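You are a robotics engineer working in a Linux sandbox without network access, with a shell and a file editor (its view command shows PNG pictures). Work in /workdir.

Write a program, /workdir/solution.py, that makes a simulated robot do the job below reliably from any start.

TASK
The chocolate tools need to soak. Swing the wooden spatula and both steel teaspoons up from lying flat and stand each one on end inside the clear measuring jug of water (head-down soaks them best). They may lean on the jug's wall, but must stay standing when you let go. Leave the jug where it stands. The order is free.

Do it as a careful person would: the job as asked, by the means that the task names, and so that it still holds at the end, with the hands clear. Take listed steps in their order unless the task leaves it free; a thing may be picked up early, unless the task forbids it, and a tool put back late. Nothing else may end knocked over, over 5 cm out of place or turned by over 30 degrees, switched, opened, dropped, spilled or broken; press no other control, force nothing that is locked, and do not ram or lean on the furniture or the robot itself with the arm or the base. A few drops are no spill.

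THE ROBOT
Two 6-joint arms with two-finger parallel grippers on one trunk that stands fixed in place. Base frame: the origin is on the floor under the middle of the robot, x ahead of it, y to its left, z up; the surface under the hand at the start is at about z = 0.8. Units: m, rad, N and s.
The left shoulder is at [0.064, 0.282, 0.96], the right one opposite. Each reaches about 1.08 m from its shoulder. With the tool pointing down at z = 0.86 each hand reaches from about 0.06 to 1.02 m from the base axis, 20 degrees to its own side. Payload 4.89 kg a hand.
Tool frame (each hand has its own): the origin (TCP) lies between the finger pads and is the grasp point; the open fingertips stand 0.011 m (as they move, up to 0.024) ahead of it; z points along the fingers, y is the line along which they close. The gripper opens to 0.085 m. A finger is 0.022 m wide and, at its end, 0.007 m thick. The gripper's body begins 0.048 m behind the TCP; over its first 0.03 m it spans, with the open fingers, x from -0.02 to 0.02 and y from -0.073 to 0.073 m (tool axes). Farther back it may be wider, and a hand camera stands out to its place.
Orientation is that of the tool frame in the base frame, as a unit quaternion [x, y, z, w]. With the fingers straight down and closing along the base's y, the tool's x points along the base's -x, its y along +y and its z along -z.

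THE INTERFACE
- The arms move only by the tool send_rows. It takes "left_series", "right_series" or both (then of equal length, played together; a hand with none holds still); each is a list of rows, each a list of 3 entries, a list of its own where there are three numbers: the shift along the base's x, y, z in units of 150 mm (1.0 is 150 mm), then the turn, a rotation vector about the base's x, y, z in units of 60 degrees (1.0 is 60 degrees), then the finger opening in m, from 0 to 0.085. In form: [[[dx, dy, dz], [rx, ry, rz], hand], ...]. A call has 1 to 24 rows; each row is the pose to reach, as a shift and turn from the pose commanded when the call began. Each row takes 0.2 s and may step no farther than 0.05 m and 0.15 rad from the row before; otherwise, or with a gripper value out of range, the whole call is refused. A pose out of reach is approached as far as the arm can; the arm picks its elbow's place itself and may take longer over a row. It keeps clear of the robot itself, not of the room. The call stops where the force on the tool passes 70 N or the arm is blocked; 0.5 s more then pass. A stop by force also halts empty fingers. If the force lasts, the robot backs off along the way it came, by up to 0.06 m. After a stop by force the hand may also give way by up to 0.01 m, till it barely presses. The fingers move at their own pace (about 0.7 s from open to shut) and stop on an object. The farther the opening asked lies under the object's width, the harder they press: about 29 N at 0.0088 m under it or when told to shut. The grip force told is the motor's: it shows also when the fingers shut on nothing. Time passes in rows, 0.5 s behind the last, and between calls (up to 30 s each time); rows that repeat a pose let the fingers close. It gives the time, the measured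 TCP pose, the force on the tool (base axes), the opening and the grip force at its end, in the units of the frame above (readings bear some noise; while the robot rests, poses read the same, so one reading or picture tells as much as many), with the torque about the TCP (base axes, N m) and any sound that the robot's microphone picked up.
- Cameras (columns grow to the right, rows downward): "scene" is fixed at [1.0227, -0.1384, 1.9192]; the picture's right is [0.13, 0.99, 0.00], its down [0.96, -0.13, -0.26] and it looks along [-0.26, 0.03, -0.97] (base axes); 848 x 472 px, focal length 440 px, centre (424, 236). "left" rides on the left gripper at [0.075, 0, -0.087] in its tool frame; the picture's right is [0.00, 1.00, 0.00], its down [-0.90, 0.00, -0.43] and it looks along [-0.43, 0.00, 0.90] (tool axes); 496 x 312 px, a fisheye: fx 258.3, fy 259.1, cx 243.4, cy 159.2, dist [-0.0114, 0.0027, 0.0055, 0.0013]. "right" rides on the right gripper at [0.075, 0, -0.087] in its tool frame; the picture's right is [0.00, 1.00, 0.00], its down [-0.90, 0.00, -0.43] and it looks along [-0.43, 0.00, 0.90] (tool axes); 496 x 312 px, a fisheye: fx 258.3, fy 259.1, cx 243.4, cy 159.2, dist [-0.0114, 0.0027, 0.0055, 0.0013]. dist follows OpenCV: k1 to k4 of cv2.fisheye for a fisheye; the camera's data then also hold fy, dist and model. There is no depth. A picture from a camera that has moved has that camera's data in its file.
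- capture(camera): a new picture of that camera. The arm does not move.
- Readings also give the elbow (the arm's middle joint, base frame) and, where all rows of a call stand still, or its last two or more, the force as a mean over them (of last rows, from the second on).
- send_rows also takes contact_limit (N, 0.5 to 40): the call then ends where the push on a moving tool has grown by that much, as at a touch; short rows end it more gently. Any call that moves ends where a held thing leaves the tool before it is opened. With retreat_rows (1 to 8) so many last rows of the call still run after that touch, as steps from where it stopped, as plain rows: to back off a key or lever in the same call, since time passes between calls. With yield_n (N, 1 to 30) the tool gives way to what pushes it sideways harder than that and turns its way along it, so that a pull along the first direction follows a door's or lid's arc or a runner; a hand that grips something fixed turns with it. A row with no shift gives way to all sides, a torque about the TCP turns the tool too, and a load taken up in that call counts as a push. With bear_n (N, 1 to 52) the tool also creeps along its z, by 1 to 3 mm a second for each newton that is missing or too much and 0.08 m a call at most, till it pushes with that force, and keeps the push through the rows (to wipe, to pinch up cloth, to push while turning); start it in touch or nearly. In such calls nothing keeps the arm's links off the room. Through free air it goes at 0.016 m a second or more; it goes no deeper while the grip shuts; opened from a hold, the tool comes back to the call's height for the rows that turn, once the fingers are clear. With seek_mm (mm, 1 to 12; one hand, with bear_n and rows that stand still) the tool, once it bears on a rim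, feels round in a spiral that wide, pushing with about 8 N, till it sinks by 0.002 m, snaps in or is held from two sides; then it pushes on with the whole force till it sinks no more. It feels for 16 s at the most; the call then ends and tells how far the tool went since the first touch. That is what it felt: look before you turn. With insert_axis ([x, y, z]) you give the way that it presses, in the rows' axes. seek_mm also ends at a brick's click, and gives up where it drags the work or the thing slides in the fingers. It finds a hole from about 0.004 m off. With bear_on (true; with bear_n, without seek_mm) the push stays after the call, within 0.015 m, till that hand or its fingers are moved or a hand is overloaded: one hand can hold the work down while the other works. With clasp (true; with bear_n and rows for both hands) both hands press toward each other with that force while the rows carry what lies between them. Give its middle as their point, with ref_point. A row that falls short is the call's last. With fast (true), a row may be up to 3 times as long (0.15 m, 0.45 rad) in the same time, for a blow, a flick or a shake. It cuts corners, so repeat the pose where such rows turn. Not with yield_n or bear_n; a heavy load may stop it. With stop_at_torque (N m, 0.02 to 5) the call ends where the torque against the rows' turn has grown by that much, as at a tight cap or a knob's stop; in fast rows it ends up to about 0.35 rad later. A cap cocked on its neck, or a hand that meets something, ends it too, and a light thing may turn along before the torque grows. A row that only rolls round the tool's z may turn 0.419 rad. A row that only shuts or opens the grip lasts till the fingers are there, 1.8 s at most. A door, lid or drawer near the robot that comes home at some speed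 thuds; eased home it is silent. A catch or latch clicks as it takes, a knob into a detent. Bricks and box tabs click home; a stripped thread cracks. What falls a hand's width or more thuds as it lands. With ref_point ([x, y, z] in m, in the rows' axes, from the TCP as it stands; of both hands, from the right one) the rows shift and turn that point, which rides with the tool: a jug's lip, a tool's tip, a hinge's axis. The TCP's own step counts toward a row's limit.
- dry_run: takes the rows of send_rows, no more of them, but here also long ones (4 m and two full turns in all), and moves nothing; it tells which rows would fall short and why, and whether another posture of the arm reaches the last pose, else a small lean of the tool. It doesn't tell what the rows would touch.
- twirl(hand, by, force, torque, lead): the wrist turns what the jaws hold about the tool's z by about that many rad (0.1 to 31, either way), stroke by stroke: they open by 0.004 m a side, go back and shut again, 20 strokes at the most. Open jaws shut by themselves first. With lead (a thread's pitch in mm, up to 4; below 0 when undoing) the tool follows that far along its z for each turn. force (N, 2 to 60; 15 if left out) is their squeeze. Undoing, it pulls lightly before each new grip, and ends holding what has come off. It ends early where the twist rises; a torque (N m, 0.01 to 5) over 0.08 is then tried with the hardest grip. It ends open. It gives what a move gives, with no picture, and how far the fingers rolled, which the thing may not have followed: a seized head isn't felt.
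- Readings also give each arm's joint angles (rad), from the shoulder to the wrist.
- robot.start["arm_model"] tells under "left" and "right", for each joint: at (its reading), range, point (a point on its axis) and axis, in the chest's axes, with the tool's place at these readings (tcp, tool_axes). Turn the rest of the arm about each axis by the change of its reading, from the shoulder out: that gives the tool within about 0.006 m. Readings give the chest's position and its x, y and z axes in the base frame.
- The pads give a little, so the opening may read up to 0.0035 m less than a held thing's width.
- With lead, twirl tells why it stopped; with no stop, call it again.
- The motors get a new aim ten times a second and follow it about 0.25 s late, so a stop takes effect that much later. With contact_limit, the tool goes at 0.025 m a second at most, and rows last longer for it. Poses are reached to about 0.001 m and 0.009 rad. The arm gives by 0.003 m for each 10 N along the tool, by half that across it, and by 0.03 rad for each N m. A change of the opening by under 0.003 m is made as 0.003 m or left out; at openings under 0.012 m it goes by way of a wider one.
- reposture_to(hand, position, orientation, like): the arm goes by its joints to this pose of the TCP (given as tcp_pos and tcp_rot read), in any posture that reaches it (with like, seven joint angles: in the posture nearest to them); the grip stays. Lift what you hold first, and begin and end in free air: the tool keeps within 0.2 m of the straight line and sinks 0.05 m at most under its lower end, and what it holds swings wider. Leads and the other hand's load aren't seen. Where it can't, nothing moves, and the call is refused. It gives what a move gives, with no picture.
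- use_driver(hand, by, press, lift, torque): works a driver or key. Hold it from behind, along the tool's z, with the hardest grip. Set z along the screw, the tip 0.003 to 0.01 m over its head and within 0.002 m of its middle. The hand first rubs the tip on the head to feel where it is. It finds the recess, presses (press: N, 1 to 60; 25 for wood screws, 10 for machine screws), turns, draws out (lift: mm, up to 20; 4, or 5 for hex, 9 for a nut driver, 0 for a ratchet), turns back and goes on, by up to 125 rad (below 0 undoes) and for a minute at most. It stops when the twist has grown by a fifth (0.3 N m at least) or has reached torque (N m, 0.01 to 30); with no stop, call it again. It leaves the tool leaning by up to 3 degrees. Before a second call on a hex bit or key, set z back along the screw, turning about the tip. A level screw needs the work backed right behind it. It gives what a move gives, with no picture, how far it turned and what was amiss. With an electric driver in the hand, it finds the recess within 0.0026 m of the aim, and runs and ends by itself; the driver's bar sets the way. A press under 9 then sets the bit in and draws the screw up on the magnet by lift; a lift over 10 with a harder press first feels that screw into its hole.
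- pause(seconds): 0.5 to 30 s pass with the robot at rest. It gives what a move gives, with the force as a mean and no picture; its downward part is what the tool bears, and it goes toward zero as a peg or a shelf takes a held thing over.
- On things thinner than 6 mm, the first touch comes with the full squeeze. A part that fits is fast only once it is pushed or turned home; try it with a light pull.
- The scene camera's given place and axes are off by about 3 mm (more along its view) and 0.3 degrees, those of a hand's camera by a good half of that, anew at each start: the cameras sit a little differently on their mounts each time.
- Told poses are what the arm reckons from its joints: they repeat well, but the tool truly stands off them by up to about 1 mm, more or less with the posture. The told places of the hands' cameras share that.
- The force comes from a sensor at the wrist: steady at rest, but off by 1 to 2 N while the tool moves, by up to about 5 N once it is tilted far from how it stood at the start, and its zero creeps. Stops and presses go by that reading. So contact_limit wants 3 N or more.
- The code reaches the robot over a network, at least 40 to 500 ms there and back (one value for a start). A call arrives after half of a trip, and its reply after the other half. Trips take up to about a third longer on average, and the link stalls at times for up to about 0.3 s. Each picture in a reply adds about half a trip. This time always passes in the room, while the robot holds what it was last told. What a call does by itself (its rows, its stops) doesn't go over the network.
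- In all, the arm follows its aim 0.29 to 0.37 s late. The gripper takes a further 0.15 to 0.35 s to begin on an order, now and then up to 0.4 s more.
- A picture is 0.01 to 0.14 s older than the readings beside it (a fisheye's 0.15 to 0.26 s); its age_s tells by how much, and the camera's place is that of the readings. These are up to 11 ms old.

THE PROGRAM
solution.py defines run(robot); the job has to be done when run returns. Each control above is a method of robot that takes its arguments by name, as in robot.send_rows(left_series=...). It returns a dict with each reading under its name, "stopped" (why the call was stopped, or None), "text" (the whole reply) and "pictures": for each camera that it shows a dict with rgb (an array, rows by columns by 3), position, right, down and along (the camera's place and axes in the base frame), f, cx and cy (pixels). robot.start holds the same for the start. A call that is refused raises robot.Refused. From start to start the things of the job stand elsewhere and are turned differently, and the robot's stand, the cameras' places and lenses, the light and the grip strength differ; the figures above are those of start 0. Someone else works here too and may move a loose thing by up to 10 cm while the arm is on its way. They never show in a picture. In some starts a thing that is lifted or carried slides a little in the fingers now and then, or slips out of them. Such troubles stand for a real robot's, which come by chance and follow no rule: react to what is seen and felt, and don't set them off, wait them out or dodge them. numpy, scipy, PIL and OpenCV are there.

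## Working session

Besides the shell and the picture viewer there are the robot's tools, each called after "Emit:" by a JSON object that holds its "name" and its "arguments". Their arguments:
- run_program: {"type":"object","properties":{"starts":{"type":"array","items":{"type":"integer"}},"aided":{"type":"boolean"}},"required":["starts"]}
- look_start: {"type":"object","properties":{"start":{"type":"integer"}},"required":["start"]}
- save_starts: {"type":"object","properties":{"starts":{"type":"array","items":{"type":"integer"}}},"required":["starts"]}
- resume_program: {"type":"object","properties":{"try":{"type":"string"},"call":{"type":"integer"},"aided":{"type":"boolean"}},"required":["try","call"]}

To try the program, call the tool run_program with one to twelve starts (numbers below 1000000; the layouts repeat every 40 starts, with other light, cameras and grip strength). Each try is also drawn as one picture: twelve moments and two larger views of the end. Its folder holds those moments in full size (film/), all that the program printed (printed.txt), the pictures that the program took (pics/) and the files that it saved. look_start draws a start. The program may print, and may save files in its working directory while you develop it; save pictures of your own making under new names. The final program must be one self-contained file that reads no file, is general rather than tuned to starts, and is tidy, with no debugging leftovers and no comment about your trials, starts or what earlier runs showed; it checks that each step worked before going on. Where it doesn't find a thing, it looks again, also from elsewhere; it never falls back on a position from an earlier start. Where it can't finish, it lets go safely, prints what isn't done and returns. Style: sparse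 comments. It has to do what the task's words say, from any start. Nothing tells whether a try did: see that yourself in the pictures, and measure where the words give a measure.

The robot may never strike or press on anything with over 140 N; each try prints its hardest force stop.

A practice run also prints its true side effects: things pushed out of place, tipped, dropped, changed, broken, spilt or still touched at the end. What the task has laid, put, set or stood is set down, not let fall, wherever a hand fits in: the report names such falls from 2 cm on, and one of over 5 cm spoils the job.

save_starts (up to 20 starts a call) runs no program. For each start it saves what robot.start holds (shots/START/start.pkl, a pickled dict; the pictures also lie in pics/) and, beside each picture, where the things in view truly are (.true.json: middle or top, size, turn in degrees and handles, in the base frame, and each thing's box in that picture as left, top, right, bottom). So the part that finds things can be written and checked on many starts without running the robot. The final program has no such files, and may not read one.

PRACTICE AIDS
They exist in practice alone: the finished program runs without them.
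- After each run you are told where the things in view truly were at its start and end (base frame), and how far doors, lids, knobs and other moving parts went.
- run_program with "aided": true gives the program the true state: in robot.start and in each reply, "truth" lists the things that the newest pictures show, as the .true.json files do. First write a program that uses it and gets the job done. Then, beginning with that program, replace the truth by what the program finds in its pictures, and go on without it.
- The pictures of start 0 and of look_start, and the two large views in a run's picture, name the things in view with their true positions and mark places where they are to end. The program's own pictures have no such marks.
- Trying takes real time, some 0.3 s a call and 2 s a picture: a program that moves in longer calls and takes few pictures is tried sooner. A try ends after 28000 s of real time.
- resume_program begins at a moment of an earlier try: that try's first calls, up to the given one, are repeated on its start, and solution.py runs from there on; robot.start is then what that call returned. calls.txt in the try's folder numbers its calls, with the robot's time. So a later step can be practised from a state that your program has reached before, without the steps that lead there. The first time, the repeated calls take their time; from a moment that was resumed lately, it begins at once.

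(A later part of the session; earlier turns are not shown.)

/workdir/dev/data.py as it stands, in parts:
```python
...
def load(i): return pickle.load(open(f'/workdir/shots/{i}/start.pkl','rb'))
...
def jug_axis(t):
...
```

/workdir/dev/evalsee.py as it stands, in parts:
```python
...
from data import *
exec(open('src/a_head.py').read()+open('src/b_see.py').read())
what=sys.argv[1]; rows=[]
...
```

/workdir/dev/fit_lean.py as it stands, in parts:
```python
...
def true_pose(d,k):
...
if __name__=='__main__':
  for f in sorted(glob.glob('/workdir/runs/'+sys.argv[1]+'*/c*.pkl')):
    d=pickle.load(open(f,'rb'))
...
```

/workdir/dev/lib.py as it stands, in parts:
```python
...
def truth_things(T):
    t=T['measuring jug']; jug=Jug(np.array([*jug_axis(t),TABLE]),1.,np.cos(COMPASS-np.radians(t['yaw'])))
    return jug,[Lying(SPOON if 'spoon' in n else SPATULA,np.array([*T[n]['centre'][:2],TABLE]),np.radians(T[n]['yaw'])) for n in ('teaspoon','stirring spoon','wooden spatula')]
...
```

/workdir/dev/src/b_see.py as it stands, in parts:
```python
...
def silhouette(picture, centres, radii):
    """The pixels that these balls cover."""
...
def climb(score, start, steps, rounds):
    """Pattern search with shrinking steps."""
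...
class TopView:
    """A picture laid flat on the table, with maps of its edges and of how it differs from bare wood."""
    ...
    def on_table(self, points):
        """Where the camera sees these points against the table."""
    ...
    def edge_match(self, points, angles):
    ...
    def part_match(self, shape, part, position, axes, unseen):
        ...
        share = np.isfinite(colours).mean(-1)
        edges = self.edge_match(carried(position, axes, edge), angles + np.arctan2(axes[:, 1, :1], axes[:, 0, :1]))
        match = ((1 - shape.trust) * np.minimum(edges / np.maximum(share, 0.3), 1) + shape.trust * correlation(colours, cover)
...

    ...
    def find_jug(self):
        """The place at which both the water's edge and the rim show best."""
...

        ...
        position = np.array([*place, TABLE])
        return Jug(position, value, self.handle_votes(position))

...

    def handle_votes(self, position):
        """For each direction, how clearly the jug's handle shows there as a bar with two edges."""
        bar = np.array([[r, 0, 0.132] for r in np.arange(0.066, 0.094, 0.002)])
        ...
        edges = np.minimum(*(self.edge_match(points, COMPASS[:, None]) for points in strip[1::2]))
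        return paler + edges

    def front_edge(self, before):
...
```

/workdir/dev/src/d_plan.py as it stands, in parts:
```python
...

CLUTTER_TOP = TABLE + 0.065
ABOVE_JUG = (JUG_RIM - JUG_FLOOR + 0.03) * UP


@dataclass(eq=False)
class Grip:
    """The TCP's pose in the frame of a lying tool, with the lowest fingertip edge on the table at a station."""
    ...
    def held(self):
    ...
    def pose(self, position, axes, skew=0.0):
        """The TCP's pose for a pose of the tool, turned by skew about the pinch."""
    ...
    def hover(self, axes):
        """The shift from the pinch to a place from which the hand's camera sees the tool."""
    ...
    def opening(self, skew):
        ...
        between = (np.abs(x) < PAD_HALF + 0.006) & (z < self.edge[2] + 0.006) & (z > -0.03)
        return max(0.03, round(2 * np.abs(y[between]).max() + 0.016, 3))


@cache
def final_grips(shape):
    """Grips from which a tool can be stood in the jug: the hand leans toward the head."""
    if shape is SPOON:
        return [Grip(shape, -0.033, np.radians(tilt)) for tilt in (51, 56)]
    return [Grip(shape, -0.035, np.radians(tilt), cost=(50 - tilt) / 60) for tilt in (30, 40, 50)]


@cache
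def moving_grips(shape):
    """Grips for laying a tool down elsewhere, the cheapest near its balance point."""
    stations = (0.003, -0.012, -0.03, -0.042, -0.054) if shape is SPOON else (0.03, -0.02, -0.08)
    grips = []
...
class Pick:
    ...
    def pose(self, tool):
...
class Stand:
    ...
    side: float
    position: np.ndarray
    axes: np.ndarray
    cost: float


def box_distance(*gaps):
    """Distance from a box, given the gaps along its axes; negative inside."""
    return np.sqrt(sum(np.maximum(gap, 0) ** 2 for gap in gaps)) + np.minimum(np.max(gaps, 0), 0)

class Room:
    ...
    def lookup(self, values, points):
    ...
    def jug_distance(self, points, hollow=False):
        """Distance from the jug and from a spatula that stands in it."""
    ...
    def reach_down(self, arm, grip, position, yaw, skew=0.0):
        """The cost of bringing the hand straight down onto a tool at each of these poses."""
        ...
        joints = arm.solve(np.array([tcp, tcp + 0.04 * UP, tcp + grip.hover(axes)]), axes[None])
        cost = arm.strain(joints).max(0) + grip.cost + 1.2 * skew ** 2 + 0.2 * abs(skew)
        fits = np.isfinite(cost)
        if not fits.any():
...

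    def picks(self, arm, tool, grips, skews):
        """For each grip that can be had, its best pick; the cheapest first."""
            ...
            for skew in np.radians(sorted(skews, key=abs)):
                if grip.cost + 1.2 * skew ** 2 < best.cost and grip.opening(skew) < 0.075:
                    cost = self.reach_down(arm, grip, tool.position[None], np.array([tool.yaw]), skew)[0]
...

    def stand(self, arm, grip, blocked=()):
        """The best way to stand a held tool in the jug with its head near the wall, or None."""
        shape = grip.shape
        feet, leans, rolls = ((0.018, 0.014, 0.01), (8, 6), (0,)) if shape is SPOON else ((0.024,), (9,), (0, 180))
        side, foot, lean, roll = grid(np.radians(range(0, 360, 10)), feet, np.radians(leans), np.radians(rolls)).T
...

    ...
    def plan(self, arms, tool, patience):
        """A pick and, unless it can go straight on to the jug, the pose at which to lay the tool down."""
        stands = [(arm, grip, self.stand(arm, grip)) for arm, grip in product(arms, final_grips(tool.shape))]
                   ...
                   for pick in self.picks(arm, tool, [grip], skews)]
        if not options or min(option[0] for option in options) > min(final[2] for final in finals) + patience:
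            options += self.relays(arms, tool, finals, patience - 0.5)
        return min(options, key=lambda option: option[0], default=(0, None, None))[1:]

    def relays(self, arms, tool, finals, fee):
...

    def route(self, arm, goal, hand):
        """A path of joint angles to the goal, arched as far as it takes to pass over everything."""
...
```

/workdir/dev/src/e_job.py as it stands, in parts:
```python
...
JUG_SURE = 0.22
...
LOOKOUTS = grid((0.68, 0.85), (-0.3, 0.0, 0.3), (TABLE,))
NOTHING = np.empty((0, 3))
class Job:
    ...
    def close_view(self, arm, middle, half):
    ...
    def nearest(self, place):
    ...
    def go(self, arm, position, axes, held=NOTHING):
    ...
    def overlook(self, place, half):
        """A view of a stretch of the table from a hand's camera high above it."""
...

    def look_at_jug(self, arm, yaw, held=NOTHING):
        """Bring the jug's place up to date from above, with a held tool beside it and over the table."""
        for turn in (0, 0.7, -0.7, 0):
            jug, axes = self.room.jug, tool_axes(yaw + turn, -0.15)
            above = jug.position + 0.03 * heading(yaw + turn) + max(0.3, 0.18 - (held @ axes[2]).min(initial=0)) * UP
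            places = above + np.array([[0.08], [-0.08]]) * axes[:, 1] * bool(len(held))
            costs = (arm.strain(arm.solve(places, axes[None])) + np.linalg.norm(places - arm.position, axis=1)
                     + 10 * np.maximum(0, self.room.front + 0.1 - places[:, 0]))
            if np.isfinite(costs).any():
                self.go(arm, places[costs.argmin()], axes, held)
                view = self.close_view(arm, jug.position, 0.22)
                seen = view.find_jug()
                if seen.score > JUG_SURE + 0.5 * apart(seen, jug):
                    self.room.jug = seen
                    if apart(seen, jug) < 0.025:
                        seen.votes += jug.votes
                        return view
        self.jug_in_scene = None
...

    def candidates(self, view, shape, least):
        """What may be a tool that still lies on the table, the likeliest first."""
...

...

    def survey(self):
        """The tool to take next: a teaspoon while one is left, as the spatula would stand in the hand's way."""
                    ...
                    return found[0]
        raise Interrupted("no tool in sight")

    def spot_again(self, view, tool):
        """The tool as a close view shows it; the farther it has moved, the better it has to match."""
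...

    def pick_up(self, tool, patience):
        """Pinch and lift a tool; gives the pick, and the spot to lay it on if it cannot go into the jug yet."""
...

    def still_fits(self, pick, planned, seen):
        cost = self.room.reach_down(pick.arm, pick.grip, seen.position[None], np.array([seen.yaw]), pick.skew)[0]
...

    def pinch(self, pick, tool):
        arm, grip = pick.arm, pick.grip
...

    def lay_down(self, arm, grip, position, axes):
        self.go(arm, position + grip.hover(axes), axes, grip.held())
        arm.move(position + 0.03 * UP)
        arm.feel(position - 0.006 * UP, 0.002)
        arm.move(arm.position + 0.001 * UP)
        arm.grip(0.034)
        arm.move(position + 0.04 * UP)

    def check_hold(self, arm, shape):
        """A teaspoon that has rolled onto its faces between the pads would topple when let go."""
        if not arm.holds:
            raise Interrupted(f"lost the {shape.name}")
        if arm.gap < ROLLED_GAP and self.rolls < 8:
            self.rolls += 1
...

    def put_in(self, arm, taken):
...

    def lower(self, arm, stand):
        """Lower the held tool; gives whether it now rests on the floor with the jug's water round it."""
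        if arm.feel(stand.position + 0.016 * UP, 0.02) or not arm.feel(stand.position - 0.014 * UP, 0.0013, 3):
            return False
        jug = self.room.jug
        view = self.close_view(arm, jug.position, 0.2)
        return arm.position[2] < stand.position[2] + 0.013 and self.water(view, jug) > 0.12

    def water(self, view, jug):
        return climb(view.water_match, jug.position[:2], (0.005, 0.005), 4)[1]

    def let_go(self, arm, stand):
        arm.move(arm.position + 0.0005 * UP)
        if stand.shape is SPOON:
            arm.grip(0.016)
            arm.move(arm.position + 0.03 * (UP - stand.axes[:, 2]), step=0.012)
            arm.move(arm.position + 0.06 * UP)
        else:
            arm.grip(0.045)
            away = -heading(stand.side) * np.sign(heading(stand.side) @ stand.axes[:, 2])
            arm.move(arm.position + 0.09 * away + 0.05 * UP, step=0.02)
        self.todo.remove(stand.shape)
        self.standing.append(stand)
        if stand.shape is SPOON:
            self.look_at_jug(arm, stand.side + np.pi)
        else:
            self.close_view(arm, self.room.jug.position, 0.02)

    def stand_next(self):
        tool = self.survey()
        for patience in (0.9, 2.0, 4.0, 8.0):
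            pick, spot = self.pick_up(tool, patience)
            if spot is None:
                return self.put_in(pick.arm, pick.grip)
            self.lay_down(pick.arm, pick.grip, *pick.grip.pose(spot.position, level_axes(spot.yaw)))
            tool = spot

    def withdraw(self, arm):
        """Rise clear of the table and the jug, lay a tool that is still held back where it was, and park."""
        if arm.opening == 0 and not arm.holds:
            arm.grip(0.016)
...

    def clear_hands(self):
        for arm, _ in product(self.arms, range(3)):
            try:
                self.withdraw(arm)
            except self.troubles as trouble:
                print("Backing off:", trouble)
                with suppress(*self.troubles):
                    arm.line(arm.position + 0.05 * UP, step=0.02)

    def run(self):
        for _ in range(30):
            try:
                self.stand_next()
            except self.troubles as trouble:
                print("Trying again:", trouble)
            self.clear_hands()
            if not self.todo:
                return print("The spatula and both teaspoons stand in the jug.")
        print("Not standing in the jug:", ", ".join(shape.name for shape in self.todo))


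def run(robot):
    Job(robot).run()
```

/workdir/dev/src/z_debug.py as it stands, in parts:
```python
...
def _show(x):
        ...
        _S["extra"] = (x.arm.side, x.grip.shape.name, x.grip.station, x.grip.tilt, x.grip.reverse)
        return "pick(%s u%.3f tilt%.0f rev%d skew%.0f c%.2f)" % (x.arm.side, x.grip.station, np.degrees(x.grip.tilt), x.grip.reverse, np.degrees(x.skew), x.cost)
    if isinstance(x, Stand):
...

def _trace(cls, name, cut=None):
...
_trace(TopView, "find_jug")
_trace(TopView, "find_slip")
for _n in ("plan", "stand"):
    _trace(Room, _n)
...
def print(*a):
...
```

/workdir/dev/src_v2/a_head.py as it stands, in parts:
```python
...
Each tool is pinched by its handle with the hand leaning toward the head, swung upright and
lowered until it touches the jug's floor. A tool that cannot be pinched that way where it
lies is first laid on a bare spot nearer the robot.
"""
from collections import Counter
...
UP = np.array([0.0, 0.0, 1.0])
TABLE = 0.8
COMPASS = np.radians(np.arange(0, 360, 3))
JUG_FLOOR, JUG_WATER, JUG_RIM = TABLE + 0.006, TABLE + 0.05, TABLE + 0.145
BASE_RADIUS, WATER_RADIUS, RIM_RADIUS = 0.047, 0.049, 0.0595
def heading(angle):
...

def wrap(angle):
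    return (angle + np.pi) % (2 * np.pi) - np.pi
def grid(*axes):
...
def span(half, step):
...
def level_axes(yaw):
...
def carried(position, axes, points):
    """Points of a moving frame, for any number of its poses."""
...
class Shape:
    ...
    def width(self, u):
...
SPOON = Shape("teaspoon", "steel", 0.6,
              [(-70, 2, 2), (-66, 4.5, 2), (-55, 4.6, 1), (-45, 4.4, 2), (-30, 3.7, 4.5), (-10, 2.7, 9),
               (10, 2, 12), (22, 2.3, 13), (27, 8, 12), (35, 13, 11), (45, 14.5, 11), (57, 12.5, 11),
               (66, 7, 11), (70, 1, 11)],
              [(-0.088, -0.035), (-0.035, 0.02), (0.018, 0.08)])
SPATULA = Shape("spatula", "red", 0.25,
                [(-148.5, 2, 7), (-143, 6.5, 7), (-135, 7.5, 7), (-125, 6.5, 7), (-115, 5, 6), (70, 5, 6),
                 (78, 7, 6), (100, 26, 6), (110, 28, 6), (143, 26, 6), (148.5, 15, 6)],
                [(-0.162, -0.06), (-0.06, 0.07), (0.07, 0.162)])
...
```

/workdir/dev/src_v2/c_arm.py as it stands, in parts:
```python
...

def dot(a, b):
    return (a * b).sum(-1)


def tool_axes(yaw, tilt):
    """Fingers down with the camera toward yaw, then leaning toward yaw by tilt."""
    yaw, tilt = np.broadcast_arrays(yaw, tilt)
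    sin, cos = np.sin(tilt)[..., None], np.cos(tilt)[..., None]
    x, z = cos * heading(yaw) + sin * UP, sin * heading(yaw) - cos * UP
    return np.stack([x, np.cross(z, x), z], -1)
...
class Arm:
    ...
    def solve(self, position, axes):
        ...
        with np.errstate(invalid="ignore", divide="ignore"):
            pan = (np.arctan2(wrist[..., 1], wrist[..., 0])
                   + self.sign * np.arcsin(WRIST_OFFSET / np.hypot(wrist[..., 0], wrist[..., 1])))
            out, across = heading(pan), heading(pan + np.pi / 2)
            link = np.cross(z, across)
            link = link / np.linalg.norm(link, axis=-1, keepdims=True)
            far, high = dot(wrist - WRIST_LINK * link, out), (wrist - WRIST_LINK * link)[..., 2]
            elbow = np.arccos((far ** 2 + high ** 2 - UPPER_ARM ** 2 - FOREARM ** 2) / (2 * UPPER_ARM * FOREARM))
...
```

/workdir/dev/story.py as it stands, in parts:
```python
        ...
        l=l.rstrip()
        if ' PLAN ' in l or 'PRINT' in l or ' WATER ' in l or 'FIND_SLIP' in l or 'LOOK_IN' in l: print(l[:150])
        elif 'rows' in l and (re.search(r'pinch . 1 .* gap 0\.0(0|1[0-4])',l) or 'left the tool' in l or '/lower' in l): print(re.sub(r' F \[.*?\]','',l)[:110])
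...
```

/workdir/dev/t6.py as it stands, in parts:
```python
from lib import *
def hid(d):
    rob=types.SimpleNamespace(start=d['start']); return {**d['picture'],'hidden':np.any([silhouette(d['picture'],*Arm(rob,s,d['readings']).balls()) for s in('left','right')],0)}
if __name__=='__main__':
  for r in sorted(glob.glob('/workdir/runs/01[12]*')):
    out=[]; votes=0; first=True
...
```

```bash
cd /workdir/dev; python - <<'E'
import re
def sub(f,a,b,n=1):
    s=open('src/'+f).read(); assert s.count(a)>=1,(f,a); assert n!=1 or s.count(a)==1,(f,a); open('src/'+f,'w').write(s.replace(a,b))
sub('a_head.py','''    position: np.ndarray
    score: float = 1.0
    votes: np.ndarray = None

    @property
    def yaw(self):
        return COMPASS[np.argmax(self.votes)]
''','''    position: np.ndarray
    yaw: float
    score: float = 1.0
''')
sub('a_head.py','''lowered until it touches the jug's floor. A tool that cannot be pinched that way where it
lies is first laid on a bare spot nearer the robot.
''','''lowered until it touches the jug's floor. A tool that cannot be pinched that way where it
lies is first laid on a bare spot nearer the robot, or dragged a little with a fingertip.
''')
sub('b_see.py','Jug(position, value, self.handle_votes(position))','Jug(position, self.handle_yaw(position), value)')
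sub('b_see.py','''    def handle_votes(self, position):
        """For each direction, how clearly the jug's handle shows there as a bar with two edges."""''','''    def handle_yaw(self, position):
        """The direction in which the jug's handle shows best as a bar with two edges."""''')
sub('b_see.py','''        return paler + edges
''','''        return COMPASS[np.argmax(paler + edges)]

    def find_standing(self, shape, jug, sides):
        """The side on which a handle shows best as it leans from the jug's floor to its wall, and the match."""
        def score(trials):
            out, across, side = trials.T[..., None]
            foot = out[..., None] * heading(side) + across[..., None] * heading(side + np.pi / 2)
            way = (RIM_RADIUS - 0.006) * heading(side) - foot
            way[..., 2] = np.sqrt(np.minimum(4 * shape.end ** 2 - dot(way, way), (JUG_RIM - JUG_FLOOR) ** 2))
            length = np.linspace(shape.end - shape.parts[-1][0], 0.135, 20)[:, None]
            middle = jug.position + (JUG_FLOOR - TABLE) * UP + foot + length * unit(way)
            wide = shape.width(shape.end - length) * unit(np.cross(way, UP))
            steps = np.gradient(self.on_table(middle), axis=1)
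            edges = [self.edge_match(middle + sign * wide, np.arctan2(steps[..., 1], steps[..., 0])) for sign in (-1, 1)]
            return (np.min(edges, 0) + np.mean(edges, 0)) / 2

        trials = grid((-0.035, -0.015, 0.005, 0.02), span(0.03, 0.003), sides)
        best, value = climb(score, trials[score(trials).argmax()], (0.005, 0.0015, 0.01), 3)
        return best[2], value
''')
sub('a_head.py','''def wrap(angle):''','''def dot(a, b):
    return (a * b).sum(-1)


def unit(vector):
    return vector / np.linalg.norm(vector, axis=-1, keepdims=True)


def wrap(angle):''')
sub('c_arm.py','''def dot(a, b):
    return (a * b).sum(-1)


''','')
sub('c_arm.py','''            link = np.cross(z, across)
            link = link / np.linalg.norm(link, axis=-1, keepdims=True)
''','''            link = unit(np.cross(z, across))
''')
# planning
sub('d_plan.py','''        return max(0.03, round(2 * np.abs(y[between]).max() + 0.016, 3))
''','''        return max(0.03, round(2 * np.abs(y[between]).max() + 0.016, 3))

    def price(self, skew):
        return self.cost + 1.2 * skew ** 2 + 0.2 * abs(skew)


class Press(Grip):
    """Shut fingertips set on a tool to drag it."""

    def opening(self, skew):
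        return 0.0

    def price(self, skew):
        return self.cost
''')
sub('d_plan.py','''@dataclass
class Pick:''','''@cache
def presses(shape):
    return [Press(shape, share * shape.end, np.radians(tilt), cost=tilt / 150 + abs(share - 0.65) / 3)
            for share, tilt in product((0.65, -0.3, -0.75), (15, 35, 48, 56))]


@dataclass
class Pick:''')
sub('d_plan.py','grip.cost + 1.2 * skew ** 2 + 0.2 * abs(skew)\n        fits','grip.price(skew)\n        fits')
sub('d_plan.py','if grip.cost + 1.2 * skew ** 2 < best.cost and','if grip.price(skew) < best.cost and')
sub('d_plan.py','((0.024,), (9,), (0, 180))','((0.028,), (8,), (0, 180))')
sub('d_plan.py','''        """A pick and, unless it can go straight on to the jug, the pose at which to lay the tool down."""''',
'''        """A pick and, unless it can go straight on to the jug, the pose to which it moves the tool."""''')
sub('d_plan.py','''        if not options or min(option[0] for option in options) > min(final[2] for final in finals) + patience:
            options += self.relays(arms, tool, finals, patience - 0.5)
        return min(options, key=lambda option: option[0], default=(0, None, None))[1:]
''','''        fee = min(final[2] for final in finals) + patience
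        if all(option[0] > fee for option in options):
            options += self.relays(arms, tool, finals, patience - 0.5)
        if all(option[0] > fee + DRAG_FEE for option in options):
            options += self.drags(arms, tool, fee + DRAG_FEE)
        return min(options, key=lambda option: option[0], default=(0, None, None))[1:]
''')
sub('d_plan.py','''    def route(self''','''    def drags(self, arms, tool, fee):
        position = tool.position + DRAG * heading(COMPASS[::10])
        yaw = np.full(len(position), tool.yaw)
        points = carried(position, level_axes(yaw), tool.shape.points)
        room = np.min([self.lookup(self.to_solid, points), self.lookup(self.to_speck, points),
                       self.jug_distance(points) - 0.03, points[..., 0] - self.front - 0.04], (0, 2))
        options = []
        for arm in arms:
            far = np.linalg.norm(position - arm.base, axis=1)
            cost = fee + 20 * np.maximum(0, 0.025 - room) + 8 * np.maximum(0, far - max(0.95, far.min()))
            for pick in self.picks(arm, tool, presses(tool.shape), range(-180, 180, 12))[:4]:
                total = cost + 0.3 * (pick.cost + self.reach_down(arm, pick.grip, position, yaw, pick.skew))
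                options.append((total.min(), pick, Lying(tool.shape, position[total.argmin()], tool.yaw)))
        return [option for option in options if np.isfinite(option[0])]

    def lookouts(self, arm, yaw, held):
        """Poses for looking into the jug, with a held tool beside it and over the table; the best first."""
        turn, shift = grid(span(np.pi, 0.35), (-0.08, 0.08) if len(held) else (0,)).T
        axes = tool_axes(yaw + turn, -0.15)
        height = 0.18 - (held @ axes[0, 2]).min() if len(held) else 0.33
        position = self.jug.position + 0.03 * heading(yaw + turn) + shift[:, None] * axes[..., 1] + height * UP
        cost = (arm.strain(arm.solve(position, axes)) + 0.5 * np.abs(turn)
                + np.linalg.norm(position - arm.position, axis=1) + 10 * np.maximum(0, self.front + 0.1 - position[:, 0]))
        clear = self.jug_distance(carried(position, axes, np.vstack([hand_points(WIDE, 0.02), held]))).min(1) > 0.01
        return [(position[i], axes[i]) for i in np.argsort(cost) if clear[i] and np.isfinite(cost[i])]

    def route(self''')
sub('d_plan.py','CLUTTER_TOP = TABLE + 0.065\n','CLUTTER_TOP = TABLE + 0.065\nDRAG, DRAG_FEE = 0.05, 2.5\n')
s=open('src/e_job.py').read()
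a=s.index('    def look_at_jug('); b=s.index('    def candidates(')
s=s[:a]+'''    def look_at_jug(self, arm, yaw, held=NOTHING):
        """Bring the jug's place up to date from above; gives the view."""
        for rank in (0, 2, 4, 0):
            poses, jug = self.room.lookouts(arm, yaw, held), self.room.jug
            if not poses:
                break
            self.go(arm, *poses[rank % len(poses)], held)
            view = self.close_view(arm, jug.position, 0.22)
            seen = view.find_jug()
            if seen.score > JUG_SURE + 0.5 * apart(seen, jug):
                self.room.jug = Jug(seen.position, jug.yaw)
                if apart(seen, jug) < 0.025:
                    return view
        self.jug_in_scene = None
        raise Interrupted("the jug is not where it seemed")

'''+s[b:]
a=s.index('    def pick_up('); b=s.index('    def still_fits(')
s=s[:a]+'''    def hover_over(self, tool, patience):
        """Bring a hand over a tool; gives the pick, the tool as seen from there, and where to move it first."""
        for _ in range(5):
            pick, spot = self.room.plan(self.arms, tool, patience)
            if pick is None:
                break
            position, axes = pick.pose(tool)
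            self.go(pick.arm, position + pick.grip.hover(axes), axes)
            half = tool.shape.end + 0.13
            seen = self.spot_again(self.close_view(pick.arm, tool.position, half), tool)
            if seen and self.still_fits(pick, tool, seen):
                return pick, seen, spot
            if not seen:
                seen = self.spot_again(self.overlook(tool.position, half), tool)
                if not seen:
                    break
                pick.arm.failures[pick.grip] += apart(seen, tool) < 0.02
            tool = seen
        self.misses.append(tool)
        raise Interrupted(f"no {tool.shape.name} to take hold of at {tool.position.round(2)}")

'''+s[b:]
s=s.replace('''    def pinch(self, pick, tool):''','''    def drag(self, pick, tool, spot):
        arm, shift = pick.arm, spot.position - tool.position
        position, axes = pick.pose(tool)
        position = position - 0.004 * unit(shift)
        arm.failures[pick.grip] += 1
        arm.move(position + 0.05 * UP, axes, 0.0)
        arm.move(position + 0.03 * UP)
        if arm.feel(position - 0.006 * UP, 0.002):
            arm.feel(arm.position + shift, 0.004, 15)
        arm.move(arm.position + 0.04 * UP)

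    def pick_up(self, pick, tool):''')
s=s.replace('''    def lay_down(self, arm, grip, position, axes):
        self.go(arm, position + grip.hover(axes), axes, grip.held())
        arm.move(position + 0.03 * UP)
        arm.feel(position - 0.006 * UP, 0.002)
        arm.move(arm.position + 0.001 * UP)
        arm.grip(0.034)
        arm.move(position + 0.04 * UP)
''','''    def lay_down(self, arm, grip, position, axes):
        self.go(arm, position + grip.hover(axes), axes, grip.held())
        arm.move(position + 0.03 * UP)
        self.set_down(arm, position - 0.006 * UP)

    def set_down(self, arm, lowest):
        arm.feel(lowest, 0.002)
        arm.move(arm.position + 0.001 * UP)
        arm.grip(0.034)
        arm.move(arm.position + 0.04 * UP)
''')
a=s.index('    def lower('); b=s.index('    def withdraw(')
s=s[:a]+'''    def lower(self, arm, stand):
        """Lower the held tool; gives whether it now rests on the floor with the jug's water round it."""
        if arm.feel(stand.position + 0.016 * UP, 0.02) or not arm.feel(stand.position - 0.014 * UP, 0.0013, 3):
            return False
        place = self.room.jug.position
        _, water = climb(self.close_view(arm, place, 0.2).water_match, place[:2], (0.005, 0.005), 4)
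        return arm.position[2] < stand.position[2] + 0.013 and water > WATER_SURE

    def let_go(self, arm, stand):
        arm.move(arm.position + 0.0005 * UP)
        arm.grip(0.016 if stand.shape is SPOON else 0.045)
        self.standing.append(Standing(stand.shape, stand.side))
        if stand.shape is SPOON:
            arm.move(arm.position + 0.03 * (UP - stand.axes[:, 2]), step=0.012)
            arm.move(arm.position + 0.06 * UP)
            view = self.look_at_jug(arm, stand.side + np.pi)
        else:
            away = -heading(stand.side) * np.sign(heading(stand.side) @ stand.axes[:, 2])
            arm.move(arm.position + 0.09 * away + 0.05 * UP, step=0.02)
            view = self.close_view(arm, self.room.jug.position, 0.3)
        self.confirm(view, stand.shape, stand.side + span(0.4, 0.02))

    def confirm(self, view, shape, sides):
        """Strike a tool off the list if the view shows it standing in the jug on one of these sides."""
        for other in self.standing:
            sides = sides[np.abs(wrap(sides - other.side)) > 0.4 * other.seen]
        side, match = view.find_standing(shape, self.room.jug, sides)
        if match > STANDS_SURE:
            self.standing[:] = [other for other in self.standing if other.seen or other.shape is not shape]
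            self.standing.append(Standing(shape, side, seen=True))

    def recount(self):
        """Look into the jug from three sides for tools that are not accounted for."""
        arm = self.nearest(self.room.jug.position)
        for turn in (0, 1.6, -1.6):
            if self.todo:
                view = self.look_at_jug(arm, bearing(arm.base - self.room.jug.position) + turn)
                self.confirm(view, self.todo[0], span(np.pi, 0.02))

    def stand_next(self):
        tool = self.survey()
        for patience in (0.9, 2.0, 4.0, 8.0):
            pick, tool, spot = self.hover_over(tool, patience)
            if isinstance(pick.grip, Press):
                return self.drag(pick, tool, spot)
            self.pick_up(pick, tool)
            if spot is None:
                return self.put_in(pick.arm, pick.grip)
            self.lay_down(pick.arm, pick.grip, *pick.grip.pose(spot.position, level_axes(spot.yaw)))
            tool = spot

'''+s[b:]
open('src/e_job.py','w').write(s)
E
sed -n 1,75p src/e_job.py
```

```text
# ---------------------------------------------------------------- the job

LIKELY = {SPOON: 0.55, SPATULA: 0.43}
SURE = {SPOON: 0.48, SPATULA: 0.42}
JUG_SURE = 0.22
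ROLLED_GAP = 0.0042
REACH = 1.12
LOOKOUTS = grid((0.68, 0.85), (-0.3, 0.0, 0.3), (TABLE,))
NOTHING = np.empty((0, 3))


class Job:
    def __init__(self, robot):
        self.robot, self.readings = robot, dict(robot.start)
        self.troubles = (Interrupted, robot.Refused)
        self.arms = [Arm(robot, side, self.readings) for side in ("left", "right")]
        self.todo = [SPOON, SPOON, SPATULA]
        self.standing, self.misses = [], []
        self.room = self.jug_in_scene = self.taken = None
        self.rolls = 0

    def view(self, camera, low, high, cell):
        self.readings.update(self.robot.pause(seconds=0.5))
        picture = self.robot.capture(camera=camera)["pictures"][camera]
        hidden = np.any([silhouette(picture, *arm.balls()) for arm in self.arms], 0)
        return TopView({**picture, "hidden": hidden}, low, high, cell)

    def close_view(self, arm, middle, half):
        return self.view(arm.side, middle - half, middle + half, 0.001)

    def nearest(self, place):
        return min(self.arms, key=lambda arm: np.linalg.norm(arm.base - place))

    def go(self, arm, position, axes, held=NOTHING):
        for other in self.arms:
            if other is not arm:
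                self.park(other)
        goal = arm.solve(position, axes)
        if not np.isfinite(arm.strain(goal)):
            raise Interrupted(f"the {arm.side} hand cannot reach {position.round(2)}")
        opening = 0.0 if len(held) else WIDE
        arm.follow(self.room.route(arm, goal, np.vstack([hand_points(opening, 0.02), held])), opening)

    def park(self, arm):
        if np.abs(arm.joints - arm.home).max() > 0.1 and not arm.holds:
            arm.follow(self.room.route(arm, arm.home, hand_points(WIDE, 0.02)), WIDE)

    def overlook(self, place, half):
        """A view of a stretch of the table from a hand's camera high above it."""
        arm = self.nearest(place)
        inward = np.arctan2(*(arm.base - place)[1::-1])
        self.go(arm, place + 0.13 * heading(inward) + 0.34 * UP, tool_axes(inward, 0.0))
        return self.close_view(arm, place, half)

    def sweep(self):
        for place in LOOKOUTS + [0.1, 0, 0]:
            with suppress(Interrupted):
                yield self.overlook(place, 0.3)

    def find_jug(self, scene):
        """Settle where the jug stands, unless the scene camera shows it unmoved."""
        in_scene = scene.find_jug()
        if self.jug_in_scene and apart(in_scene, self.jug_in_scene) < 0.005:
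            return
        self.room = Room(scene, in_scene, self.standing)
        for guess in chain([in_scene], (view.find_jug() for view in self.sweep())):
            if guess.score > JUG_SURE:
                self.room, arm = Room(scene, guess, self.standing), self.nearest(guess.position)
                with suppress(Interrupted):
                    self.look_at_jug(arm, np.arctan2(*(arm.base - guess.position)[1::-1]))
                    self.jug_in_scene = in_scene
                    return
        raise Interrupted("the jug is nowhere to be seen")
```

```bash
cd /workdir/dev; python - <<'E'
def sub(f,a,b,n=1):
    s=open('src/'+f).read(); assert s.count(a)>=1,(f,a); assert n!=1 or s.count(a)==1,(f,a); open('src/'+f,'w').write(s.replace(a,b))
sub('a_head.py','''@dataclass
class Jug:''','''@dataclass
class Standing:
    shape: Shape
    side: float
    seen: bool


@dataclass
class Jug:''')
sub('a_head.py','''def dot(a, b):''','''def bearing(vector):
    return np.arctan2(vector[..., 1], vector[..., 0])


def dot(a, b):''')
sub('b_see.py','''            steps = np.gradient(self.on_table(middle), axis=1)
            edges = [self.edge_match(middle + sign * wide, np.arctan2(steps[..., 1], steps[..., 0])) for sign in (-1, 1)]
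''','''            angles = bearing(np.gradient(self.on_table(middle), axis=1))
            edges = [self.edge_match(middle + sign * wide, angles) for sign in (-1, 1)]
''')
sub('b_see.py','angles + np.arctan2(axes[:, 1, :1], axes[:, 0, :1]))','angles + bearing(axes[..., 0])[:, None])')
sub('c_arm.py','''            pan = (np.arctan2(wrist[..., 1], wrist[..., 0])
                   + self.sign * np.arcsin(WRIST_OFFSET / np.hypot(wrist[..., 0], wrist[..., 1])))
''','''            pan = bearing(wrist) + self.sign * np.arcsin(WRIST_OFFSET / np.hypot(wrist[..., 0], wrist[..., 1]))
''')
f='e_job.py'
sub(f,'JUG_SURE = 0.22\n','JUG_SURE, WATER_SURE, STANDS_SURE = 0.22, 0.12, 0.35\n')
sub(f,'LOOKOUTS = grid((0.68, 0.85),','SWEEP = grid((0.78, 0.95),')
sub(f,'in LOOKOUTS + [0.1, 0, 0]:','in SWEEP:')
sub(f,'''        self.todo = [SPOON, SPOON, SPATULA]
''','')
sub(f,'''        self.rolls = 0

''','''        self.rolls = self.vain_searches = 0

    @property
    def todo(self):
        done = Counter(tool.shape for tool in self.standing if tool.seen)
        return list((Counter([SPOON, SPOON, SPATULA]) - done).elements())

''')
sub(f,'np.arctan2(*(arm.base - place)[1::-1])','bearing(arm.base - place)')
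sub(f,'np.arctan2(*(arm.base - guess.position)[1::-1])','bearing(arm.base - guess.position)')
sub(f,'''        raise Interrupted("no tool in sight")''','''        self.vain_searches += 1
        for shape in in_scene:
            self.recount(shape)
        raise Interrupted("no tool in sight on the table")''')
sub(f,'self.rolls < 8','self.rolls < 12')
s=open('src/'+f).read()
a=s.index('    def let_go('); b=s.index('    def stand_next(')
s=s[:a]+'''    def let_go(self, arm, stand):
        arm.move(arm.position + 0.0005 * UP)
        arm.grip(0.016 if stand.shape is SPOON else 0.045)
        self.standing.append(Standing(stand.shape, stand.side, seen=False))
        if stand.shape is SPOON:
            arm.move(arm.position + 0.03 * (UP - stand.axes[:, 2]), step=0.012)
            arm.move(arm.position + 0.06 * UP)
            view = self.look_at_jug(arm, stand.side + np.pi)
        else:
            away = -heading(stand.side) * np.sign(heading(stand.side) @ stand.axes[:, 2])
            arm.move(arm.position + 0.09 * away + 0.05 * UP, step=0.02)
            view = self.close_view(arm, self.room.jug.position, 0.3)
        if not self.confirm(view, stand.shape, stand.side + span(0.4, 0.02)):
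            self.recount(stand.shape)

    def confirm(self, view, shape, sides):
        """Gives whether the view shows one more tool standing in the jug on one of these sides, and notes it."""
        for other in self.standing:
            sides = sides[np.abs(wrap(sides - other.side)) >= 0.35 * other.seen]
        side, match = view.find_standing(shape, self.room.jug, sides) if len(sides) else (0, 0)
        if match > STANDS_SURE:
            self.standing[:] = [other for other in self.standing if other.seen or other.shape is not shape]
            self.standing.append(Standing(shape, side, seen=True))
        return match > STANDS_SURE

    def recount(self, shape):
        """Look into the jug from up to three sides for a tool that is not accounted for."""
        self.clear_hands()
        arm = self.nearest(self.room.jug.position)
        for turn in (0, 1.6, -1.6):
            view = self.look_at_jug(arm, bearing(arm.base - self.room.jug.position) + turn)
            if self.confirm(view, shape, span(np.pi, 0.02)):
                return

'''+s[b:]
a=s.index('    def clear_hands(')
s=s[:a]+'''    def clear_hands(self):
        for arm, tries_left in product(self.arms, (2, 1, 0)):
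            try:
                self.withdraw(arm)
            except self.troubles as trouble:
                print("Backing off:", trouble)
                with suppress(*self.troubles):
                    if arm.holds and not tries_left:
                        self.set_down(arm, np.array([*arm.position[:2], TABLE]))
                    arm.line(arm.position + 0.05 * UP, step=0.02)

    def run(self):
        for _ in range(40):
            try:
                self.stand_next()
            except self.troubles as trouble:
                print("Trying again:", trouble)
            self.clear_hands()
            if not self.todo or self.vain_searches == 4:
                break
        if self.todo:
            print("Not seen standing in the jug:", ", ".join(shape.name for shape in self.todo))
        else:
            print("The spatula and both teaspoons stand in the jug.")


def run(robot):
    Job(robot).run()
'''
open('src/'+f,'w').write(s)
sub('z_debug.py','_trace(TopView, "find_slip")','_trace(TopView, "find_slip")\n_trace(TopView, "find_standing")')
sub('z_debug.py','"pick(%s u%.3f tilt%.0f rev%d skew%.0f c%.2f)" % (x.arm.side,','"%s(%s u%.3f tilt%.0f rev%d skew%.0f c%.2f)" % (type(x.grip).__name__, x.arm.side,')
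s=open('story.py').read().replace("'FIND_SLIP' in l","'FIND_SLIP' in l or 'FIND_STANDING' in l or ' drag ' in l"); open('story.py','w').write(s)
s=open('lib.py').read().replace("Jug(np.array([*jug_axis(t),TABLE]),1.,np.cos(COMPASS-np.radians(t['yaw'])))","Jug(np.array([*jug_axis(t),TABLE]),np.radians(t['yaw']))")
s+='''
def hid(d):
    rob=types.SimpleNamespace(start=d['start']); return {**d['picture'],'hidden':np.any([silhouette(d['picture'],*Arm(rob,s,d['readings']).balls()) for s in('left','right')],0)}
'''
open('lib.py','w').write(s)
E
./build.sh; cat > t9.py <<'E'
from lib import *
from fit_lean import true_pose
import sys,time
for f in sorted(glob.glob('/workdir/runs/'+sys.argv[1]+'*/c*.pkl')):
    d=pickle.load(open(f,'rb'))
    if not('let_go' in d['tag'] or d['tag'].endswith('find_jug/look_at_jug')): continue
    shape=SPATULA if d['tag'].endswith('let_go') else SPOON
    ax=np.array([*jug_axis(d['truth']['J']),TABLE]); view=TopView(hid(d),ax-.3,ax+.3,.001)
    jug=view.find_jug() if shape is SPOON else Jug(ax,0)
    ks=[k for k in ('LR' if shape is SPOON else 'W') if d['truth'][k]['centre'][2]>.84 and np.linalg.norm(d['truth'][k]['centre'][:2]-ax[:2])<.08]; tp=[true_pose(d,k) for k in ks]
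    sides=span(np.pi,.02); out=[]; t0=time.time()
    for k,t in zip(ks,tp):
        s,m=view.find_standing(shape,jug,np.radians(t[1])+span(.4,.02)); out.append('%s(%4.0f %2.0f) -> %4.0f %.2f'%(k,t[1],t[2],np.degrees(wrap(s)),m))
        sides=sides[np.abs(wrap(sides-s))>.35]
    n=[view.find_standing(sh,jug,sides) for sh in (SPOON,SPATULA)] if shape is SPOON else []
    print(f[14:-4].ljust(17),'null',' '.join('%4.0f %.2f'%(np.degrees(a),b) for a,b in n).ljust(20),' | '.join(out),'%.1fs'%(time.time()-t0))
E
export OMP_NUM_THREADS=1 OPENBLAS_NUM_THREADS=1; python t9.py 011 > p1.txt & python t9.py 012 > p2.txt; wait; cat p1.txt p2.txt
```

```text
1354 ../solution.py
011_start1/c002   null  164 0.33  147 0.30   0.7s
011_start1/c012   null -176 0.34  179 0.30  R(  44 24) ->   48 0.46 0.6s
011_start1/c019   null  112 0.16  102 0.20  L(  82 43) ->   81 0.51 | R(  46 26) ->   57 0.52 0.6s
011_start1/c024   null                      W( 141 12) ->  139 0.85 0.1s
011_start2/c002   null -166 0.28 -125 0.25   0.6s
011_start2/c010   null  177 0.45 -172 0.27  R( 143 31) ->  157 0.66 0.6s
011_start2/c016   null   67 0.24   66 0.37  L(-103 12) -> -102 0.58 | R( 143 31) ->  142 0.46 0.5s
011_start2/c029   null                      W( 148 33) ->  148 0.81 0.1s
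011_start3/c002   null -168 0.45 -156 0.26   0.6s
011_start3/c007   null -172 0.30 -160 0.27  L(  -6 12) ->   -4 0.64 0.6s
011_start3/c014   null  -42 0.43  -43 0.47  L(  -6 12) ->  -16 0.73 | R( 115 11) ->  115 0.49 0.5s
011_start3/c022   null                      W(-112 16) -> -107 0.78 0.0s
011_start4/c002   null -147 0.38 -171 0.35   0.6s
011_start4/c014   null  144 0.27  127 0.26  L( 178 39) ->  164 0.45 0.6s
011_start4/c019   null  -75 0.37  -62 0.48  L( 178 39) ->  173 0.66 | R(  89 12) ->   88 0.51 0.6s
011_start4/c028   null                      W( -90  7) ->  -93 0.86 0.1s
011_start5/c002   null  177 0.76 -173 0.66   0.7s
011_start5/c007   null  163 0.70  162 0.58  L(   3 12) ->   -0 0.86 0.6s
011_start5/c014   null  -42 0.51  -38 0.75  L(   3 12) ->  -11 0.80 | R( 124 13) ->  121 0.86 0.5s
011_start5/c019   null                      W(-120 23) -> -121 0.97 0.0s
011_start6/c002   null -173 0.36 -144 0.32   0.6s
011_start6/c006   null  170 0.32 -179 0.24  R( -47 32) ->  -48 0.68 0.6s
011_start6/c011   null   65 0.40   63 0.44  L( 122 35) ->  104 0.48 | R( -47 30) ->  -40 0.53 0.5s
011_start6/c017   null                      W( 179 26) ->  179 0.94 0.0s
011_start7/c002   null -178 0.51 -132 0.48   0.6s
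011_start7/c007   null  140 0.43  170 0.29  R( -31 13) ->  -32 0.88 0.6s
011_start7/c013   null  -73 0.52  -78 0.64  L(  91 12) ->   91 0.53 | R( -33 11) ->  -45 0.87 0.6s
011_start7/c018   null                      W(-149 22) -> -149 0.98 0.0s
011_start8/c002   null -151 0.59 -146 0.45   0.6s
011_start8/c006   null  127 0.26  115 0.21  L( -11 21) ->  -17 0.28 0.7s
011_start8/c020   null  -70 0.60  -70 0.73  L( -11 21) ->  -30 0.66 | R(  87 12) ->   85 0.61 0.5s
011_start8/c025   null                      W(-149 15) -> -148 0.94 0.0s
012_start1/c002   null  152 0.39  142 0.28   0.6s
012_start1/c008   null  -38 0.27 -178 0.27  L( -17 12) ->  -19 0.75 0.6s
012_start1/c015   null  -71 0.44  -71 0.44  L( -17 12) ->  -32 0.67 | R(  90 15) ->   90 0.74 0.5s
012_start1/c020   null                      W(-148 23) -> -149 0.91 0.1s
012_start10/c002  null -154 0.29 -159 0.29   0.6s
012_start10/c005  null -136 0.26 -159 0.26   0.6s
012_start10/c008  null  179 0.29 -146 0.31   0.6s
012_start10/c013  null -176 0.28 -162 0.28   0.6s
012_start10/c016  null  178 0.27 -140 0.28   0.6s
012_start10/c019  null -134 0.31 -135 0.29   0.6s
012_start10/c022  null -142 0.31 -162 0.23   0.7s
012_start10/c025  null -134 0.28 -160 0.21   0.7s
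012_start10/c046  null -157 0.33  165 0.32  R(  11 13) ->    6 0.78 0.6s
012_start10/c062  null  -49 0.34  -58 0.40  L( 113 13) ->  111 0.58 | R(  12 14) ->   -1 0.51 0.5s
012_start10/c067  null                      W(-118 10) -> -117 0.89 0.0s
012_start11/c002  null -143 0.51 -168 0.49   0.7s
012_start11/c007  null -158 0.62 -152 0.40  R(   9 16) ->    9 0.91 0.5s
012_start11/c012  null  127 0.72  107 0.59  L( -95 12) ->  -99 0.82 | R(   9 16) ->   11 0.88 0.5s
012_start11/c017  null                      W( 138 16) ->  138 0.98 0.1s
012_start12/c002  null -140 0.32 -142 0.33   0.7s
012_start12/c009  null -147 0.33 -148 0.32  R(  23 11) ->   22 0.89 0.6s
012_start12/c015  null  -21 0.50  -31 0.67  L( 143 13) ->  141 0.72 | R(  22 13) ->    8 0.83 0.5s
012_start12/c020  null                      W( -99 11) ->  -99 0.87 0.0s
012_start13/c002  null -137 0.72 -171 0.51   0.6s
012_start13/c007  null  177 0.43   29 0.31  R(   8 12) ->    9 0.78 0.7s
012_start13/c012  null   55 0.44   54 0.36  L(-112 13) -> -111 0.79 | R(   8 12) ->   19 0.71 0.6s
012_start13/c017  null                      W( 130 24) ->  129 0.85 0.1s
012_start14/c002  null -176 0.44 -164 0.32   0.6s
012_start14/c007  null  147 0.46  160 0.31  L( -36 13) ->  -41 0.85 0.6s
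012_start14/c023  null  -80 0.54  -89 0.65  L( -39 13) ->  -53 0.78 | R(  79  9) ->   81 0.61 0.5s
012_start14/c028  null                      W(-158 22) -> -157 0.98 0.1s
012_start16/c002  null -127 0.39 -152 0.30   1.0s
012_start16/c008  null -153 0.29 -156 0.26  R(   9 12) ->    7 0.69 0.5s
012_start16/c019  null   52 0.31   53 0.45  L(-116 13) -> -118 0.52 | R(   9 12) ->   18 0.63 0.7s
012_start16/c026  null                      W( 128 11) ->  127 0.70 0.1s
012_start19/c002  null -134 0.27 -130 0.26   0.9s
012_start19/c011  null  141 0.36  136 0.27  L( -31 15) ->  -29 0.77 0.6s
012_start19/c024  null  -71 0.46  -70 0.58  L( -31 15) ->  -43 0.75 | R(  89 22) ->   89 0.62 0.5s
012_start19/c031  null                      W(-152  8) -> -153 0.88 0.0s
012_start2/c002   null -166 0.26 -166 0.25   0.7s
012_start2/c012   null  176 0.44 -172 0.23  R(  25 14) ->   25 0.78 0.6s
012_start2/c026   null  -35 0.49  -20 0.56  L( 145 14) ->  144 0.74 | R(  25 14) ->   13 0.86 0.5s
012_start2/c031   null                      W(-100 10) -> -102 0.90 0.0s
012_start4/c002   null -142 0.40 -150 0.26   0.6s
012_start4/c006   null  163 0.32  178 0.27  R(  14 13) ->   12 0.82 0.6s
012_start4/c011   null    4 0.30   59 0.36  L( -98 12) -> -101 0.58 | R(  14 13) ->   25 0.74 0.6s
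012_start4/c016   null                      W( 142 12) ->  143 0.90 0.0s
012_start6/c002   null -172 0.33 -157 0.29   0.6s
012_start6/c015   null  165 0.29 -150 0.30  R(  11 21) ->   12 0.79 0.6s
012_start6/c024   null   40 0.39   29 0.52  L(-111 19) -> -111 0.71 | R(  11 21) ->    9 0.47 0.6s
012_start6/c031   null                      W( 129 13) ->  129 0.91 0.1s
012_start9/c002   null -144 0.56 -155 0.60   0.7s
012_start9/c009   null -170 0.58 -166 0.70  R(   8 15) ->    8 0.84 0.6s
012_start9/c015   null  -40 0.62  -38 0.77  L( 132 16) ->  129 0.86 | R(   8 15) ->   -6 0.70 0.5s
012_start9/c024   null                      W( -92  8) ->  -93 0.95 0.0s
```

```bash
cd /workdir; ls; ls dev dev/src; wc -l dev/src/*; cat dev/build.sh
```

```text
__pycache__
dev
pics
runs
shots
solution.py
start0
dev:
build.sh
cam.py
data.py
dbg.py
evalplan.py
evalsee.py
featview.py
fit_held.py
fit_lean.py
fit_lean2.py
held_data.py
inhand.py
kin.py
lib.py
m0.png
m12.png
m16.png
m4.png
m8.png
mont.py
o1
p1.txt
p2.txt
sheet.py
show.py
src
src_v1
src_v2
story.py
t1.py
t2.py
t3.py
t4.py
t5.py
t6.py
t7.py
t8.py
t9.py
tops.py
z.png
z2.png
zoom.py

dev/src:
a_head.py
b_see.py
c_arm.py
d_plan.py
e_job.py
z_debug.py
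  139 dev/src/a_head.py
  261 dev/src/b_see.py
  198 dev/src/c_arm.py
  317 dev/src/d_plan.py
  319 dev/src/e_job.py
  120 dev/src/z_debug.py
 1354 total
#!/bin/bash
cd /workdir/dev
if [ "$1" = final ]; then cat src/[a-y]_*.py > ../solution.py; else cat src/[a-z]_*.py > ../solution.py; fi
python -m py_compile ../solution.py && wc -l ../solution.py
```

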